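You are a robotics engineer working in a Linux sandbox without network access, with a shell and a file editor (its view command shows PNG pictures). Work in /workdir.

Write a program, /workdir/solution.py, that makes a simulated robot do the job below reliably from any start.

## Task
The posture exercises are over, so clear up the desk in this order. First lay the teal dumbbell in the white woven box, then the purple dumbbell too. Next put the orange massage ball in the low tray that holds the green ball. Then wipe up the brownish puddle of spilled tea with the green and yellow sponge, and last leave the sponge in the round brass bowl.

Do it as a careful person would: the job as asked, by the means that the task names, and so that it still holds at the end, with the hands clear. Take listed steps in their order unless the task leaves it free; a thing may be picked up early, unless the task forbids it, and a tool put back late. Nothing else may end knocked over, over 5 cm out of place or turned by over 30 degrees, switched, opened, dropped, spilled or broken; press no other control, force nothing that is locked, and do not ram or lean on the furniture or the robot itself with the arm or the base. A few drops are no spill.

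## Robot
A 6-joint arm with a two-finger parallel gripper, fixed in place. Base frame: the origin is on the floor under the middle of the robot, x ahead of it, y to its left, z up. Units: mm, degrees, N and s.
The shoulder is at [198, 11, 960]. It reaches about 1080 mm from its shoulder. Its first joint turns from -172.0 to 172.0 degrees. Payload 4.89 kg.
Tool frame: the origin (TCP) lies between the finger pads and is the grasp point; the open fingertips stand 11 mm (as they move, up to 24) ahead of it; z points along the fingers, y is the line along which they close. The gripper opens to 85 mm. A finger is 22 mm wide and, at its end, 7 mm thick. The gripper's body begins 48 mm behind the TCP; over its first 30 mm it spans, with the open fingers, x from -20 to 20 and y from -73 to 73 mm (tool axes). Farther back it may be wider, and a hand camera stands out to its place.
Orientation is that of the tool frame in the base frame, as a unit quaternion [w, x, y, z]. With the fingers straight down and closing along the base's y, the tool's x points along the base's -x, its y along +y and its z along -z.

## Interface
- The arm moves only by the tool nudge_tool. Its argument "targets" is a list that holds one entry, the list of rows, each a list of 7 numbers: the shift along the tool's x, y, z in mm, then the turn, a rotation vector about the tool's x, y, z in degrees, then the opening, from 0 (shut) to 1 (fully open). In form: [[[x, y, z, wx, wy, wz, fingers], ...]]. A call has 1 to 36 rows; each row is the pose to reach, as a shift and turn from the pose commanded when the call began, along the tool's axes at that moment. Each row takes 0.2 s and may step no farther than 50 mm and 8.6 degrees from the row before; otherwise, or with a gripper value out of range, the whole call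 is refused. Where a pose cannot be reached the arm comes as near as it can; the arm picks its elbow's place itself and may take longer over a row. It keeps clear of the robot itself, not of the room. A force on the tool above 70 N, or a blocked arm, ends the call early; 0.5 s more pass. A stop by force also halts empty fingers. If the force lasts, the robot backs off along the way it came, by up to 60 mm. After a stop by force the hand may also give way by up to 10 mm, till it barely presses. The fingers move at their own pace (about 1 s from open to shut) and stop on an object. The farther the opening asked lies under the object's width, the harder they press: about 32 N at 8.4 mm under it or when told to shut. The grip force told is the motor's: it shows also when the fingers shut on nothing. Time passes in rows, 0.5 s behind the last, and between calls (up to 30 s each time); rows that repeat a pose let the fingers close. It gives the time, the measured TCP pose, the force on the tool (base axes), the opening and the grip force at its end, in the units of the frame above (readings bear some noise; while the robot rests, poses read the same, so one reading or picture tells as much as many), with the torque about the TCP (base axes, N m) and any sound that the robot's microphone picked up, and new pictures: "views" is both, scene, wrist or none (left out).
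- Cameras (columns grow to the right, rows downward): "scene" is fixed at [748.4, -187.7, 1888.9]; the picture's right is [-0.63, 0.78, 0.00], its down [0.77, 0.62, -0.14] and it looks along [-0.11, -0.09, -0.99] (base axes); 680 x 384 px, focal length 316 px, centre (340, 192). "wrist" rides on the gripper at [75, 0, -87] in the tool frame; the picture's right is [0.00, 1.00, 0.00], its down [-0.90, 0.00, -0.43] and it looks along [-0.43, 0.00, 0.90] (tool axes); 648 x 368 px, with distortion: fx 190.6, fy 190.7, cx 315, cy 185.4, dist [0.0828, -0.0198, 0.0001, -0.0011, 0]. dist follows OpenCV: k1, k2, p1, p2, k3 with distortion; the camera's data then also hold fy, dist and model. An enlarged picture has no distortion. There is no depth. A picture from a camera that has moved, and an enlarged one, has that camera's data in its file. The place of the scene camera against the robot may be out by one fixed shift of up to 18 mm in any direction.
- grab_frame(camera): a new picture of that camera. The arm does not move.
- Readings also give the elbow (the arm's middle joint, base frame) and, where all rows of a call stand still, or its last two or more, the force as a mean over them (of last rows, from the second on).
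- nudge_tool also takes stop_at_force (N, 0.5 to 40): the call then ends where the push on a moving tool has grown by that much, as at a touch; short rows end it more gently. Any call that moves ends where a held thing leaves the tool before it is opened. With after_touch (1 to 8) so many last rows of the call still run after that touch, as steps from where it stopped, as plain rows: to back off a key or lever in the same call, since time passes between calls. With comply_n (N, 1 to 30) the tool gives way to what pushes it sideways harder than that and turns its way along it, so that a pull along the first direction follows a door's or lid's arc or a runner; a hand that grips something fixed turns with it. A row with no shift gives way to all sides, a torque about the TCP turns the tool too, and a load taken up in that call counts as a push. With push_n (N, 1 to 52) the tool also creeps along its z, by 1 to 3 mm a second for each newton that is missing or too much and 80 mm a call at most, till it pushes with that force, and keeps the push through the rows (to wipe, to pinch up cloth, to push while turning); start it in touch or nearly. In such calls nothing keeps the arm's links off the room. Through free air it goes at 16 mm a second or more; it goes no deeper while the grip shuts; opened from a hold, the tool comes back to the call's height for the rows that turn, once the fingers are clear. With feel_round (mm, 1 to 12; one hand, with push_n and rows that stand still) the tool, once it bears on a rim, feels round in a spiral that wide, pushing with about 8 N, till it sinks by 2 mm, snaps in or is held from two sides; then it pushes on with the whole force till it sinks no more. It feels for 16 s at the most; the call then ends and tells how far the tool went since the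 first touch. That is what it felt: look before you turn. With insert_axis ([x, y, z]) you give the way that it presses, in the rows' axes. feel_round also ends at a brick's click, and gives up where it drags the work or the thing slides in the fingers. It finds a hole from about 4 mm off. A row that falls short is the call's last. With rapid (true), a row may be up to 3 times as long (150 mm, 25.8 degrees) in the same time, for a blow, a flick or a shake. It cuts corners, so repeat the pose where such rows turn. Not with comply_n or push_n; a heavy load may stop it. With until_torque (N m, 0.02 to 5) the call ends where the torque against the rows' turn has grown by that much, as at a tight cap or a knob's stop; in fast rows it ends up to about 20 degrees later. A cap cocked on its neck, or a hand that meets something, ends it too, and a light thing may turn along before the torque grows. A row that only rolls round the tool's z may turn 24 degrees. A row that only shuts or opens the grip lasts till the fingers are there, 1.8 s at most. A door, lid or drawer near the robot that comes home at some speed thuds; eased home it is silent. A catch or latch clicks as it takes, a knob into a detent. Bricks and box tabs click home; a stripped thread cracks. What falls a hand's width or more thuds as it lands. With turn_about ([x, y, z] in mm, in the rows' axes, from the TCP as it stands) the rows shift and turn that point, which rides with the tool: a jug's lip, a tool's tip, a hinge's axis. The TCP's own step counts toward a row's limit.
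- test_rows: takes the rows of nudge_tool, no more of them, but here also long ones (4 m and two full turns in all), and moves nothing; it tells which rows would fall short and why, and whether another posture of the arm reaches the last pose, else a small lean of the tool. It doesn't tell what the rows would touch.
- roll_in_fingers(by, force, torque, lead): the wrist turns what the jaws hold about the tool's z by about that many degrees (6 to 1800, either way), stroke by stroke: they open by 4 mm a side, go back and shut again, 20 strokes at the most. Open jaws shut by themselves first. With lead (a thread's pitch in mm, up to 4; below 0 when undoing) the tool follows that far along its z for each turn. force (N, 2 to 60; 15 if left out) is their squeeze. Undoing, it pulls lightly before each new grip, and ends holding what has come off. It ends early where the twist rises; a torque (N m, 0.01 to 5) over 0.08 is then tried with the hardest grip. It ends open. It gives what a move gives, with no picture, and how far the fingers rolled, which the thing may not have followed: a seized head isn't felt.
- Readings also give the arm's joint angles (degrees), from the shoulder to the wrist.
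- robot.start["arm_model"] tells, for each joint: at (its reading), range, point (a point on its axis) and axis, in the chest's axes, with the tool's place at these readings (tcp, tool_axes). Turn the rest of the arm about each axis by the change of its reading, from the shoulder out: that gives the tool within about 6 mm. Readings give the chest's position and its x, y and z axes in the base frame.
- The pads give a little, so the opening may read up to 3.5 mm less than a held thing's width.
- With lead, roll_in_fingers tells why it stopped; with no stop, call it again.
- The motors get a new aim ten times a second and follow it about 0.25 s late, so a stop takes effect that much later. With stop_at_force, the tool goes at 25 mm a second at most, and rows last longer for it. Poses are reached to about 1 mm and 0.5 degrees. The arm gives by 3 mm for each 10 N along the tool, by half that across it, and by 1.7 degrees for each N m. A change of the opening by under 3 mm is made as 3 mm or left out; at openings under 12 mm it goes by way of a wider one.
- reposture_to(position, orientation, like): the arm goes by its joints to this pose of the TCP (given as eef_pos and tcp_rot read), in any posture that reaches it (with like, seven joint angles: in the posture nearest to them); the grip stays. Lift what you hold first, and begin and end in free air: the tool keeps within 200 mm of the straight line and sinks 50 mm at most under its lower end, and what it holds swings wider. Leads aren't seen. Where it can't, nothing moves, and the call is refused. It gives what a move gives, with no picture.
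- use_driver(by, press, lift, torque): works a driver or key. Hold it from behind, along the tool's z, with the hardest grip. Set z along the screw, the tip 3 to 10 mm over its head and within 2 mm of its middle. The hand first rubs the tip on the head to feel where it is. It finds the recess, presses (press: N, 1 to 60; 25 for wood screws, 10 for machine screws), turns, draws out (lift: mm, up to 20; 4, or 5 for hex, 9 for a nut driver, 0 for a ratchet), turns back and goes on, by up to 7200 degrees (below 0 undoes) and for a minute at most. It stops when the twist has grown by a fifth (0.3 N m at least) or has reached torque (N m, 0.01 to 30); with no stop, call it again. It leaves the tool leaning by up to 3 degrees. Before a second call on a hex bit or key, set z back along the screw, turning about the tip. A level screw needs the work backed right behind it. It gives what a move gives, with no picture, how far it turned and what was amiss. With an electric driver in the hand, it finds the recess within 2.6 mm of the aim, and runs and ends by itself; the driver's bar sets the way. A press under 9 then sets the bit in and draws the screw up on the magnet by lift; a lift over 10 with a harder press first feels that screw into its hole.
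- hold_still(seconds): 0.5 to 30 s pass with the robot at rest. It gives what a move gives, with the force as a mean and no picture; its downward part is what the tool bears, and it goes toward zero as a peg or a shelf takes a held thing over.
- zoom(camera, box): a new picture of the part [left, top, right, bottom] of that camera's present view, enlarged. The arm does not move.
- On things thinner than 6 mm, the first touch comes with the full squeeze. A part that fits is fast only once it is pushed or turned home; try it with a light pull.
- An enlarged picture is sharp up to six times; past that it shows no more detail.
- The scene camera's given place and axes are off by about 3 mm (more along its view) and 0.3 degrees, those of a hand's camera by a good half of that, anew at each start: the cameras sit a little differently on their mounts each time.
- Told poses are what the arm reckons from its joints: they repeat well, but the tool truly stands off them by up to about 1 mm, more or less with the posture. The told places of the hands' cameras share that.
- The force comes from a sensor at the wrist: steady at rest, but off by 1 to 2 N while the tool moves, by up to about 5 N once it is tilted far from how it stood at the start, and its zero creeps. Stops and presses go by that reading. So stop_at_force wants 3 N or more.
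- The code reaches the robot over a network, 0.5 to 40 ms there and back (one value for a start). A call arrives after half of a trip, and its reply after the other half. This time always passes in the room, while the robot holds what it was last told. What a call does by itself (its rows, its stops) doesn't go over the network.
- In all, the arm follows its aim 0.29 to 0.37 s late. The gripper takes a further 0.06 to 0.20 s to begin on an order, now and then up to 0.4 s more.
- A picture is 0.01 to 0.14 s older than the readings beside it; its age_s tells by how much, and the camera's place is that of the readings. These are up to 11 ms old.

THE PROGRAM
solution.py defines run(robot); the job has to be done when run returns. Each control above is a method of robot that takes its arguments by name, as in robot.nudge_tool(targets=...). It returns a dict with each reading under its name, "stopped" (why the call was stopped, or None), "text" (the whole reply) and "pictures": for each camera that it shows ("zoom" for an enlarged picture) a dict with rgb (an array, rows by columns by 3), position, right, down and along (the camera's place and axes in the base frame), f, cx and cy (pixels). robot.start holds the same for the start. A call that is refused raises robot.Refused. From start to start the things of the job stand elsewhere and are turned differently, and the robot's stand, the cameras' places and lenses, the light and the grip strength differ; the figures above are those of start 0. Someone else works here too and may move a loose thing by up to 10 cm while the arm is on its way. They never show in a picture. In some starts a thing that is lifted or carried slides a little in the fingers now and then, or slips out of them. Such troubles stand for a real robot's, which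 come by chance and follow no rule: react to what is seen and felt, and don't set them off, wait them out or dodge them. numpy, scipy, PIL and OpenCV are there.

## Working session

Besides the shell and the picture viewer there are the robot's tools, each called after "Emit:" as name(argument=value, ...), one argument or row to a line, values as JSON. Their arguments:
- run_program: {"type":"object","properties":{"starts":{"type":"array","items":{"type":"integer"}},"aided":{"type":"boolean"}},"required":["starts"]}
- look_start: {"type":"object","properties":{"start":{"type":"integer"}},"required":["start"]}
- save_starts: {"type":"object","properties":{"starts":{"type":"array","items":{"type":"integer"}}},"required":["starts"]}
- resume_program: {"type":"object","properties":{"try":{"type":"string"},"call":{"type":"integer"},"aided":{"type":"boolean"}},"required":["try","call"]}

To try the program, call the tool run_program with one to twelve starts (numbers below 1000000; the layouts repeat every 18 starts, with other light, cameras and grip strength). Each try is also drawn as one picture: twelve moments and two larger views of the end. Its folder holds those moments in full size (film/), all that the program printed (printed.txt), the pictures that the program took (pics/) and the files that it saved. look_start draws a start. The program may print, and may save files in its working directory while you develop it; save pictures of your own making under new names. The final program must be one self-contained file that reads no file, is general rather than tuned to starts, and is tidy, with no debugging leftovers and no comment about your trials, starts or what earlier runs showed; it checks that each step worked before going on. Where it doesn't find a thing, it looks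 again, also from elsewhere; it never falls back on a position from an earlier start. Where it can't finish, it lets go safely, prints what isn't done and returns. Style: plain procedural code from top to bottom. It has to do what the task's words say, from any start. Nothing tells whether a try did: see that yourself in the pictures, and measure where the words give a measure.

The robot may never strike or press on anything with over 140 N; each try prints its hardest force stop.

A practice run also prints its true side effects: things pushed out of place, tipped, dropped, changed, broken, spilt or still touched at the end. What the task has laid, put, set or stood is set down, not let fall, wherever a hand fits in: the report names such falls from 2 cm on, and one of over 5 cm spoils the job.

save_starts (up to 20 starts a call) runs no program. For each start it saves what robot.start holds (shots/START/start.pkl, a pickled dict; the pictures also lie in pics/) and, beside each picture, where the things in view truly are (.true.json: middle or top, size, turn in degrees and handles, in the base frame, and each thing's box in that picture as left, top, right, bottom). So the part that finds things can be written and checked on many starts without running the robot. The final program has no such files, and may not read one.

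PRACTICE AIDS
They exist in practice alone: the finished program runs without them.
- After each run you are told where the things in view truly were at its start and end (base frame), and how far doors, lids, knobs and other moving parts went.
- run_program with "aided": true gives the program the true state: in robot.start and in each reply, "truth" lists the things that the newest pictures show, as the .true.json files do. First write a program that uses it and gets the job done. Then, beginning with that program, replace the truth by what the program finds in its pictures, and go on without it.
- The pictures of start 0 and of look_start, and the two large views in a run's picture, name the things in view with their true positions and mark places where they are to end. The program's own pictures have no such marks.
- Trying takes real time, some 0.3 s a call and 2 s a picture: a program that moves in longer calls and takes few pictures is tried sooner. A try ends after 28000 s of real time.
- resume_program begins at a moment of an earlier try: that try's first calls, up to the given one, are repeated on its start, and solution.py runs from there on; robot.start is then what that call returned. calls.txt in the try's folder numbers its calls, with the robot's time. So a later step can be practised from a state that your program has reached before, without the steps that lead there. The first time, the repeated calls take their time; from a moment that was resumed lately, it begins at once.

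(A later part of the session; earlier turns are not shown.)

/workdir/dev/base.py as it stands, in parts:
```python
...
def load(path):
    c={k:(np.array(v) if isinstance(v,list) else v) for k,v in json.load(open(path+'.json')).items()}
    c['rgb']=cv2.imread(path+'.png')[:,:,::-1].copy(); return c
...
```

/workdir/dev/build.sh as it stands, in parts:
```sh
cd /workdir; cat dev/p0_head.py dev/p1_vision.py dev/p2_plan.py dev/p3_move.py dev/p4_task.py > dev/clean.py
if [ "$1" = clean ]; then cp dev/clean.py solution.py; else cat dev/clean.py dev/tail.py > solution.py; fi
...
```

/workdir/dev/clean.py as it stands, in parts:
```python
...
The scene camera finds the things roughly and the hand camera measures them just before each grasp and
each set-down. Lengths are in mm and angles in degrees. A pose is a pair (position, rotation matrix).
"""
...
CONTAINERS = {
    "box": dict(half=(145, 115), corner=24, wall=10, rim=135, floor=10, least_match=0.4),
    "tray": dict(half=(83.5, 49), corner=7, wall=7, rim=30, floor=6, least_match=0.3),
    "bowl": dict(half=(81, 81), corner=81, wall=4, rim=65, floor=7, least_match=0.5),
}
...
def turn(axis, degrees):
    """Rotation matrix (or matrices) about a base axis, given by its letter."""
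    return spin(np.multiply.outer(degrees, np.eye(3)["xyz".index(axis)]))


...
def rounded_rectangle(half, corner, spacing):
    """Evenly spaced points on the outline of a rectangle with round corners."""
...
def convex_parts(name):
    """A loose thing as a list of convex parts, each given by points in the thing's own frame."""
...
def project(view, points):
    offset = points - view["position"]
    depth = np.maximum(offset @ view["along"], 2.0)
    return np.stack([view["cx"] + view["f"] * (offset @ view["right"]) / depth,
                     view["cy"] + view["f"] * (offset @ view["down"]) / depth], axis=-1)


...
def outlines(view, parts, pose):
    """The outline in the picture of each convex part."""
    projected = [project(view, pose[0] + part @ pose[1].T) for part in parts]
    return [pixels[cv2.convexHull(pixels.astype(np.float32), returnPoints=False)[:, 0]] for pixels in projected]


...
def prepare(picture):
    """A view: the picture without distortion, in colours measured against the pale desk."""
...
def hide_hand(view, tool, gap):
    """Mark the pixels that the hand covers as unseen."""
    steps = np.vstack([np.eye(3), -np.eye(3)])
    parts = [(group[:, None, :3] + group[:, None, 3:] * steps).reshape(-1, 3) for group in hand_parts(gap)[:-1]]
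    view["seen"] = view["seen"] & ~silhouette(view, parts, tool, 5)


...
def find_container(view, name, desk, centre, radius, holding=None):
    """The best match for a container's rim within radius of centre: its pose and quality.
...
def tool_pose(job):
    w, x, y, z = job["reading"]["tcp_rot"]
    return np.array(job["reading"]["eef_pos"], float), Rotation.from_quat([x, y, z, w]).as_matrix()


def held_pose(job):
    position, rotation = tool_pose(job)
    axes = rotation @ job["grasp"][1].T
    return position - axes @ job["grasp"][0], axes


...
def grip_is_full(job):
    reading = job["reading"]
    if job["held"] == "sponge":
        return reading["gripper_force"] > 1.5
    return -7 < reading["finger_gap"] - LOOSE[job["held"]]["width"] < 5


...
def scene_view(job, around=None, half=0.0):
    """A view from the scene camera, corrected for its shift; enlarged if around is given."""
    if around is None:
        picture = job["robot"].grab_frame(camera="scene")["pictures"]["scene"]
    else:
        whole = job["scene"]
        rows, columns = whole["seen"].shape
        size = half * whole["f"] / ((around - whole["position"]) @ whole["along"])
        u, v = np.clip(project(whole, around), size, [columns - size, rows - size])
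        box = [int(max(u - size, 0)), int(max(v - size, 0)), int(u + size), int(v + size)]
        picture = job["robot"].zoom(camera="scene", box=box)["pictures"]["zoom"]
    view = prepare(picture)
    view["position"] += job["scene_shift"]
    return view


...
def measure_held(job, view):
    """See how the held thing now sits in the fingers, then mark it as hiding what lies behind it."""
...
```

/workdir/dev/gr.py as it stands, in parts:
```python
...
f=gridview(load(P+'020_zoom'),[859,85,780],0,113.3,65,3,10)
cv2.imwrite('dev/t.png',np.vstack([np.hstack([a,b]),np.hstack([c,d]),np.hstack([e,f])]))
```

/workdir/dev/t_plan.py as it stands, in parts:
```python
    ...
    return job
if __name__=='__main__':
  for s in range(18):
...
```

```bash
cd /workdir; cut -c1-190 runs/007_start0/log.txt
```

```text
  3.5 #2  cont box q 0.62 s 1.00 [ 680.5 -581.1  715. ] err [11.5  3.9] 0.5 tilt 0
  3.5 #2  cont bowl q 0.89 s 1.00 [868.5  80.7 715. ] err [ 9.5 -4.3]
  3.5 #2  loose teal dumbbell q 0.81 s 1.03 [ 685.3 -211.5  747.5] err [12.3 -1.5 -0.5] -0.0 tilt 0
  3.5 #2  loose purple dumbbell q 0.88 s 1.02 [ 714.2 -369.4  741. ] err [12.2  0.6  0. ] -0.9 tilt 0
  3.5 #2  loose orange ball q 0.76 s 1.12 [ 787.2 -100.2  746.5] err [11.2 -4.2  0.5]
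  3.5 #2  loose green ball q 0.85 s 1.11 [ 919.1 -230.6  746.5] 
  3.5 #2  loose sponge q 0.86 s 1.08 [ 648.7 -101.9  731. ] err [12.7 -2.9  0. ] 1.0 tilt 0
  3.5 #3  cont tray q 0.81 s 1.00 [ 913.4 -190.   715. ] err [ 8.4 -2. ] 0.1 tilt 0
  8.9 calib [-11.6   3.8   0. ] 715.0 [np.float64(713.0199220502589), np.float64(717.736077675576)]
  8.9 plan grasp teal dumbbell at [ 674.7 -207.4  753.4] lean 10 j6 -38 spare 233 58.0 0.9s
 12.4 #7  loose teal dumbbell q 0.97 s 0.94 [ 673.1 -208.4  747.5] err [ 0.1  1.6 -0.5] 0.6 tilt 0
 12.4 #7  loose purple dumbbell q 0.97 s 0.90 [ 703.  -369.5  741. ] err [1.  0.5 0. ] -0.4 tilt 0
 12.4 #7  loose orange ball -
 12.4 #7  loose green ball q 0.84 s 0.47 [ 912.3 -225.8  752.5] err [3.3 2.2 0.5]
 12.4 #7  loose sponge q 0.97 s 1.03 [634.7 -97.2 731. ] err [-1.3  1.8  0. ] 0.7 tilt 0
 12.4 plan grasp teal dumbbell at [ 674.1 -208.3  753.4] lean 10 j6 -38 spare 234 58.0 0.6s
 15.1 #9  loose teal dumbbell q 0.97 s 0.93 [ 672.7 -208.9  747.5] err [-0.3  1.1 -0.5] 0.8 tilt 0
 15.1 #9  loose purple dumbbell q 0.97 s 0.87 [ 703.7 -370.6  741. ] err [ 1.7 -0.6  0. ] -0.6 tilt 0
 15.1 #9  loose orange ball -
 15.1 #9  loose green ball -
 15.1 #9  loose sponge q 0.96 s 1.02 [633.9 -96.7 731. ] err [-2.1  2.3  0. ] 0.7 tilt 0
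 21.4 #11 fingers 0 28.8 31.6 F [0.6, -2.8, 0.0] [675.0, -209.1, 753.5]
 30.9 #16  held teal dumbbell in tool [ 1.3 -0.2  4. ] rot [  15.6    0.2 -179. ] err [0.6 0.9 2.5] 0.3 tilt 0 gap 28.8 31.9 F [-0.2, 0.0, -19.5]
 30.9 #16  loose purple dumbbell q 0.63 s 0.80 [ 701.9 -366.8  741. ] err [-0.1  3.2  0. ] -0.4 tilt 0
 30.9 #16  cont box q 0.91 s 0.56 [ 669.2 -582.9  715. ] err [0.2 2.1] -0.3 tilt 0
 38.9 #19 STOP stopped in row 12: the force on the tool changed by as much as was asked; the commanded pose now lies on the row's line, as far al [667.7, -532.8, 761.7] F [0.6, 0.5, -17.1] g
 41.9 #19 touch at [ 667.9 -532.7  760.7] lean 10 j6 -52 spare 79 dz 1.0 F [0.6, 0.5, -17.1]
 44.9 #20 fingers 46 46.1 0.1 F [0.0, 0.0, 0.2] [667.7, -532.8, 761.7]
 49.9 #23  loose teal dumbbell q 0.94 s 0.96 [ 665.6 -531.9  757.5] err [0.6 2.1 1.5] 0.5 tilt 0
 49.9 #23  loose purple dumbbell q 0.80 s 0.90 [ 702.1 -366.9  741. ] err [0.1 3.1 0. ] 0.5 tilt 0
 49.9 == lay the teal dumbbell in the box True
 49.9 plan grasp purple dumbbell at [ 702.8 -362.5  753.2] lean 20 j6 -27 spare 208 58.0 0.6s
 53.3 #25  loose teal dumbbell -
 53.3 #25  loose purple dumbbell q 0.98 s 0.91 [ 702.  -367.8  741. ] err [-0.   2.2  0. ] -0.1 tilt 0
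 53.3 #25  loose orange ball -
 53.3 #25  loose green ball -
 53.3 #25  loose sponge -
 53.3 plan grasp purple dumbbell at [ 702.7 -363.4  753.2] lean 20 j6 -26 spare 207 58.0 0.5s
 55.9 #27  loose teal dumbbell -
 55.9 #27  loose purple dumbbell q 0.97 s 0.89 [ 701.8 -368.4  741. ] err [-0.2  1.6  0. ] -0.0 tilt 0
 55.9 #27  loose orange ball -
 55.9 #27  loose green ball -
 55.9 #27  loose sponge -
 61.7 #29 fingers 0 28.8 31.9 F [-0.4, -0.1, 0.9] [702.1, -364.0, 753.9]
 70.0 #34  held purple dumbbell in tool [-0.3  0.8  9.1] rot [ -1.4 -27.8 176.6] err [-0.2  2.9  4.3] 1.7 tilt 0 gap 28.8 32.2 F [0.6, 0.6, -10.1]
 70.0 #34  loose teal dumbbell q 0.96 s 0.93 [ 666.  -531.5  757.5] err [1.  2.5 1.5] 0.8 tilt 0
 70.0 #34  cont box q 0.86 s 0.35 [ 668.5 -583.2  715. ] err [-0.5  1.8] 0.3 tilt 0
 77.8 #37 STOP stopped in row 10: the force on the tool changed by as much as was asked; the commanded pose now lies on the row's line, as far al [672.0, -630.8, 763.0] F [0.0, 0.8, -9.1] ga
 80.4 #37 touch at [ 672.5 -631.1  759. ] lean 18 j6 -40 spare 75 dz 4.0 F [0.0, 0.8, -9.1]
 82.5 #38 fingers 46 46.3 0.1 F [0.5, 0.3, -0.2] [672.1, -630.8, 763.0]
 87.5 #41  loose teal dumbbell q 0.95 s 0.95 [ 665.5 -531.5  757.5] err [0.5 2.5 1.5] 0.6 tilt 0
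 87.5 #41  loose purple dumbbell q 0.95 s 0.92 [ 671.9 -632.1  751. ] err [-0.1  2.9  2. ] 0.8 tilt 0
 87.5 == lay the purple dumbbell in the box True
 87.5 plan grasp orange ball at [775.6 -96.4 750.5] lean 0 j6 -9 spare 198 85.0 0.2s
 92.9 #43  loose orange ball q 0.92 s 1.04 [775.9 -94.2 746.5] err [-0.1  1.8  0.5]
 92.9 #43  loose green ball q 0.95 s 0.58 [ 909.7 -226.1  752.5] err [0.7 1.9 0.5]
 92.9 #43  loose sponge q 0.96 s 0.49 [637.8 -98.1 731. ] err [1.8 0.9 0. ] 2.9 tilt 0
 92.9 plan grasp orange ball at [775.9 -94.2 750.5] lean 0 j6 -7 spare 198 85.0 0.2s
 95.1 #45  loose orange ball q 0.93 s 1.03 [775.6 -94.1 746.5] err [-0.4  1.9  0.5]
 95.1 #45  loose green ball q 0.96 s 0.53 [ 911.4 -227.3  752.5] err [2.4 0.7 0.5]
 95.1 #45  loose sponge q 0.65 s 0.52 [ 651.3 -109.4  731. ] err [ 15.3 -10.4   0. ] 89.5 tilt 0
101.2 #47 fingers 0 58.1 30.0 F [0.3, 0.3, 0.3] [775.6, -94.3, 750.5]
106.9 #51  held orange ball in tool [-0.9 -0.   6.3] rot [0. 0. 0.] err [-0.   1.9 -0.2] gap 58.1 29.4 F [-0.1, 0.3, -1.4]
106.9 #51  loose green ball -
106.9 #51  loose sponge -
106.9 #51  cont tray q 0.81 s 0.63 [ 901.8 -180.8  715. ] err [-3.2  7.2] -1.1 tilt 0
112.2 #54 STOP stopped in row 13: the force on the tool changed by as much as was asked; the commanded pose now lies on the row's line, as far al [898.8, -147.9, 755.9] F [-0.2, 0.4, 0.5] ga
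115.3 #54 touch at [ 899.  -148.2  758.8] lean 0 j6 22 spare 66 dz -2.9 F [-0.2, 0.4, 0.5]
117.4 #55 fingers 72 72.5 0.0 F [-0.3, 0.4, 0.4] [898.8, -147.9, 755.9]
121.6 #58  loose orange ball q 0.98 s 1.04 [ 899.4 -147.1  752.5] err [0.4 2.9 0.5]
121.6 #58  loose green ball q 0.97 s 1.02 [ 909.4 -226.3  752.5] err [0.4 1.7 0.5]
121.6 #58  loose sponge -
121.6 == put the orange ball in the tray True
121.6 plan grasp sponge at [633.9 -96.7 749.9] lean 0 j6 -26 spare 341 85.0 0.2s
125.2 #60  loose sponge q 0.96 s 1.03 [634.5 -97.4 731. ] err [-1.5  1.6  0. ] 0.9 tilt 0
125.2 plan grasp sponge at [634.5 -97.4 749.9] lean 0 j6 -26 spare 341 85.0 0.1s
127.2 #62  loose sponge q 0.95 s 1.02 [634.2 -97.8 731. ] err [-1.8  1.2  0. ] 0.8 tilt 0
133.3 #64 fingers 37.0 39.6 7.9 F [-0.1, 0.4, 5.3] [635.1, -97.9, 752.6]
139.4 #68  held sponge in tool [ 2.5  0.  21.6] rot [  -0.7    0.2 -180. ] err [-3.8  1.4  6.2] 0.2 tilt 0 gap 38.9 5.8 F [-0.2, -0.5, -0.4]
139.4 #68  loose orange ball q 0.95 s 1.05 [ 901.1 -149.7  752.5] err [2.1 0.3 0.5]
139.4 #68  cont bowl q 0.40 s 0.18 [867.5  98.  715. ] err [ 8.5 13. ]
139.4 #68 tea left mm2 5411.64 [658.8  48.5]
139.4 strokes 4265 270 2 [640.1 119.6 640.1 -23.7 678.2 119.6 678.2 -23.7]
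144.6 #72 STOP stopped in row 13: the force on the tool changed by as much as was asked; the commanded pose now lies on the row's line, as far al [643.1, 119.8, 756.4] F [-0.4, -0.2, 2.6] ga
163.7 #81 stroke done [642.7, -23.2, 839.3] 6.0
168.7 #85 STOP stopped in row 13: the force on the tool changed by as much as was asked; the commanded pose now lies on the row's line, as far al [681.4, 119.7, 756.4] F [-0.1, -0.2, 2.4] ga
187.8 #94 stroke done [680.2, -23.6, 840.4] 6.3
189.9 #96  held sponge in tool [ 1.9  0.  21.6] rot [  -0.7    0.2 -180. ] err [-3.   1.   5.4] 0.5 tilt 0 gap 38.9 5.9 F [-0.2, -0.2, -0.6]
189.9 #96  loose orange ball q 0.96 s 0.87 [ 900.8 -149.7  752.5] err [1.8 0.3 0.5]
189.9 #96  cont bowl q 0.52 s 0.22 [868.7  95.7 715. ] err [ 9.7 10.7]
189.9 #96 tea left mm2 0.0 
189.9 strokes 5061 270 2 [640.1 119.6 640.1 -23.7 678.2 119.6 678.2 -23.7]
195.1 #100 STOP stopped in row 13: the force on the tool changed by as much as was asked; the commanded pose now lies on the row's line, as far al [642.5, 119.5, 757.1] F [0.2, 0.1, 1.9] gap
215.3 #110 stroke done [642.1, -23.3, 838.8] 6.1
220.3 #114 STOP stopped in row 13: the force on the tool changed by as much as was asked; the commanded pose now lies on the row's line, as far al [679.8, 119.8, 756.4] F [-0.5, 0.1, 1.8] ga
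239.5 #123 stroke done [679.8, -24.3, 840.6] 6.5
241.6 #125  held sponge in tool [ 2.   0.  21.6] rot [  -0.7    0.2 -180. ] err [-3.1  1.5  5.7] 0.5 tilt 0 gap 38.9 5.7 F [0.1, -0.4, -0.4]
241.6 #125  loose orange ball q 0.95 s 0.86 [ 900.8 -149.9  752.5] err [1.8 0.1 0.5]
241.6 #125  cont bowl q 0.54 s 0.22 [867.8  95.9 715. ] err [ 8.8 10.9]
241.6 #125 tea left mm2 0.0 
241.6 == wipe up the tea True
243.8 #127  held sponge in tool [ 3.7  0.  21.6] rot [  -0.7    0.2 -180. ] err [-5.2  1.5  5.6] 0.4 tilt 0 gap 38.9 5.6 F [0.0, -0.5, 0.0]
243.8 #127  loose orange ball q 0.98 s 1.03 [ 900.2 -151.   752.5] err [ 1.2 -1.   0.5]
243.8 #127  cont bowl q 0.78 s 0.71 [854.3  88.6 715. ] err [-4.7  3.6]
248.2 #130 STOP stopped in row 16: the force on the tool changed by as much as was asked; the commanded pose now lies on the row's line, as far al [857.5, 88.3, 768.3] F [-0.1, 0.2, 1.8] gap
252.0 #130 touch at [857.9  88.7 759.6] lean 0 j6 -4 spare 118 dz 8.7 F [-0.1, 0.2, 1.8]
254.3 #131 fingers 72 72.0 0.1 F [-0.2, 0.1, 0.1] [857.6, 88.4, 768.3]
258.5 #134  loose orange ball q 0.97 s 1.04 [ 899.8 -149.7  752.5] err [0.8 0.3 0.5]
258.5 #134  loose sponge q 0.84 s 1.04 [857.4  86.5 738. ] err [-1.6  0.5 -9. ] 0.5 tilt 0
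258.5 == leave the sponge in the bowl True
264.7 #136  cont box q 0.66 s 1.00 [ 669.5 -577.5  715. ] err [0.5 7.5] 0.5 tilt 0
264.7 #136  cont bowl q 0.93 s 1.00 [857.2  84.4 715. ] err [-1.8 -0.6]
264.7 #136  loose teal dumbbell q 0.88 s 1.02 [ 664.7 -526.4  757.5] err [-0.3  7.6  1.5] 0.2 tilt 0
264.7 #136  loose purple dumbbell q 0.93 s 1.00 [ 671.  -625.6  751. ] err [-1.   9.4  2. ] 0.8 tilt 0
264.7 #136  loose orange ball q 0.85 s 1.12 [ 898.7 -148.4  746.5] err [-0.3  1.6 -5.5]
264.7 #136  loose green ball q 0.88 s 1.13 [ 907.5 -226.3  746.5] err [-1.5  1.7 -5.5]
264.7 #136  loose sponge q 0.93 s 1.08 [857.9  86.9 738. ] err [-1.1  0.9 -9. ] 1.0 tilt 0
264.7 #137  cont tray q 0.81 s 1.00 [ 901.8 -186.1  715. ] err [-3.2  1.9] 0.1 tilt 0
264.7 PRINT Done.
```

View /workdir/runs/007_start0/film.png

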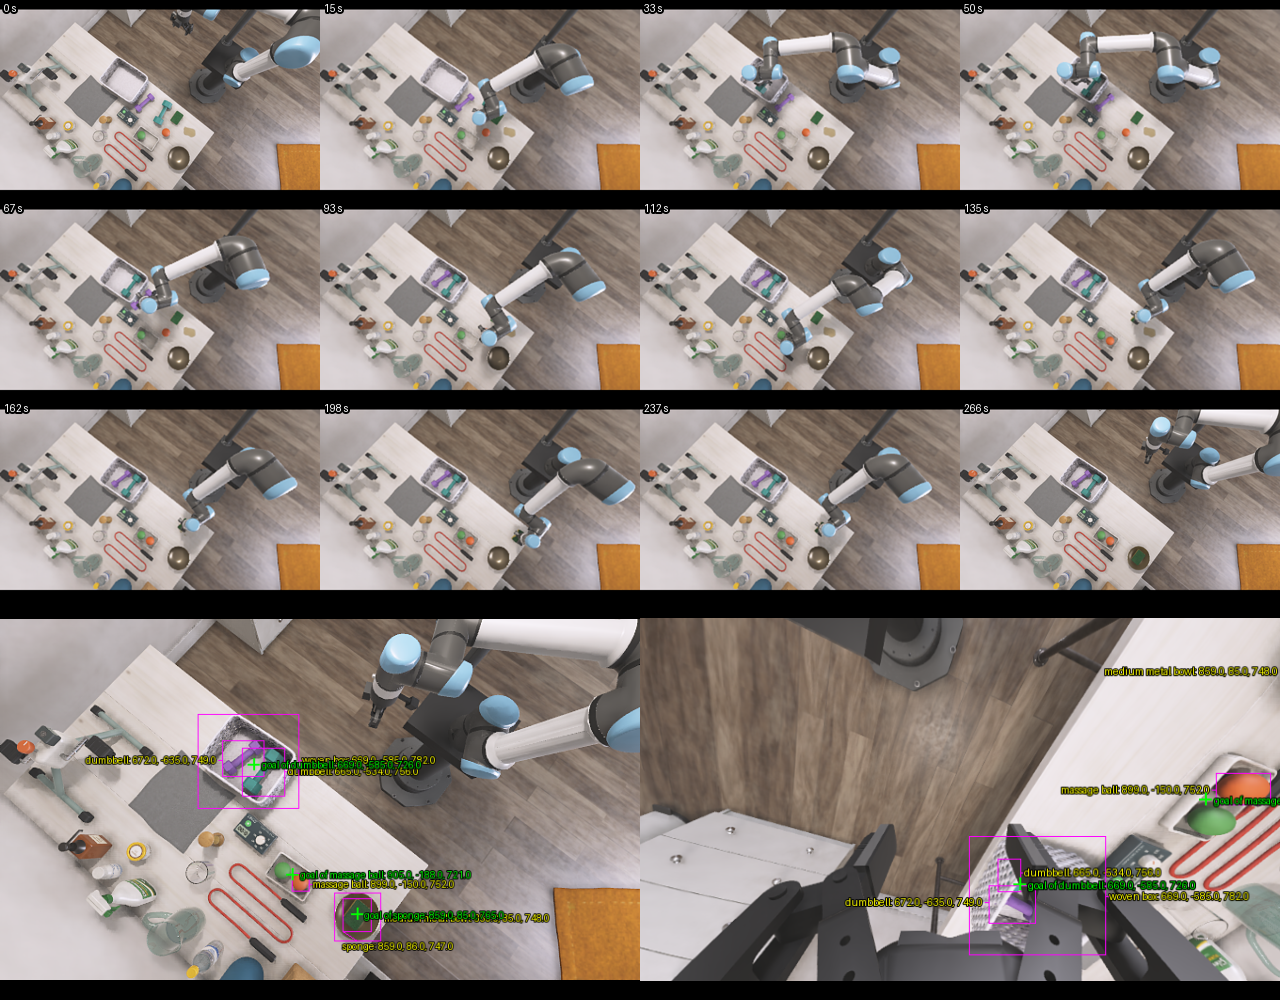

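```bash
cd /workdir; cat > dev/ov.py <<'E'
import sys,pickle
exec(open('dev/clean.py').read())
def getview(e):
    v=prepare(e['pic']); job=dict(e['job']); job['things']=dict(job['things']); job['reading']=e['reading']
    if e['cam']=='wrist':
        hide_hand(v,tool_pose(job),job['reading']['finger_gap'])
        if job['held']: measure_held(job,v)
    else: v['position']+=job['scene_shift']
    return job,v
def draw(e,refit=True):
    job,v=getview(e)
    im=np.clip(v['rgb'][:,:,::-1]*210,0,255).astype('u1').copy()
    cs,_=cv2.findContours(v['seen'].astype('u1'),cv2.RETR_LIST,cv2.CHAIN_APPROX_NONE); cv2.drawContours(im,cs,-1,(0,255,255),1)
    def rim(n,pose,col):
        L=rounded_rectangle(CONTAINERS[n]['half'],CONTAINERS[n]['corner'],8); P=pose[0]+np.c_[L,np.full(len(L),CONTAINERS[n]['rim']-.3*CONTAINERS[n]['wall'])]@pose[1].T
        for u in project(v,P): cv2.circle(im,tuple(np.clip(u,-9,999).round().astype(int)),1,col,-1)
    for n in CONTAINERS:
        if n in e['T']: rim(n,(np.append(e['T'][n][0][:2],715),turn('z',e['T'][n][1])),(0,200,0))
        if refit and n in job['things'] and np.linalg.norm(job['things'][n][0][:2]-v['position'][:2])<220 and e['cam']=='wrist':
            g=job['things'].get('green ball') if n=='tray' else None
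            f=find_container(v,n,715,job['things'][n][0],125,g and g[0])
            if f: rim(n,f['pose'],(0,0,255))
    if job['held'] and e['cam']=='wrist':
        for o in outlines(v,convex_parts(job['held']),held_pose(job)): cv2.polylines(im,[np.clip(o,-999,1999).astype('i4')],True,(255,0,0),1)
    cv2.putText(im,'#%d'%e['call'],(5,20),0,.6,(0,0,255),2); return cv2.resize(im,(648,368))
if __name__=='__main__':
    ims=[]
    for a in sys.argv[1:]:
        run_,calls=a.split(':'); import glob
        V=pickle.load(open(glob.glob(f'runs/{int(run_):03d}_*/views.pkl')[0],'rb'))
        ims+=[draw(next(e for e in V if e['call']==int(c))) for c in calls.split(',')]
    while len(ims)%2: ims.append(0*ims[0])
    cv2.imwrite('dev/t.png',np.vstack([np.hstack(ims[i:i+2]) for i in range(0,len(ims),2)]))
E
python3 dev/ov.py 7:16,34,51,127,68,96
```

```text
(no output)
```

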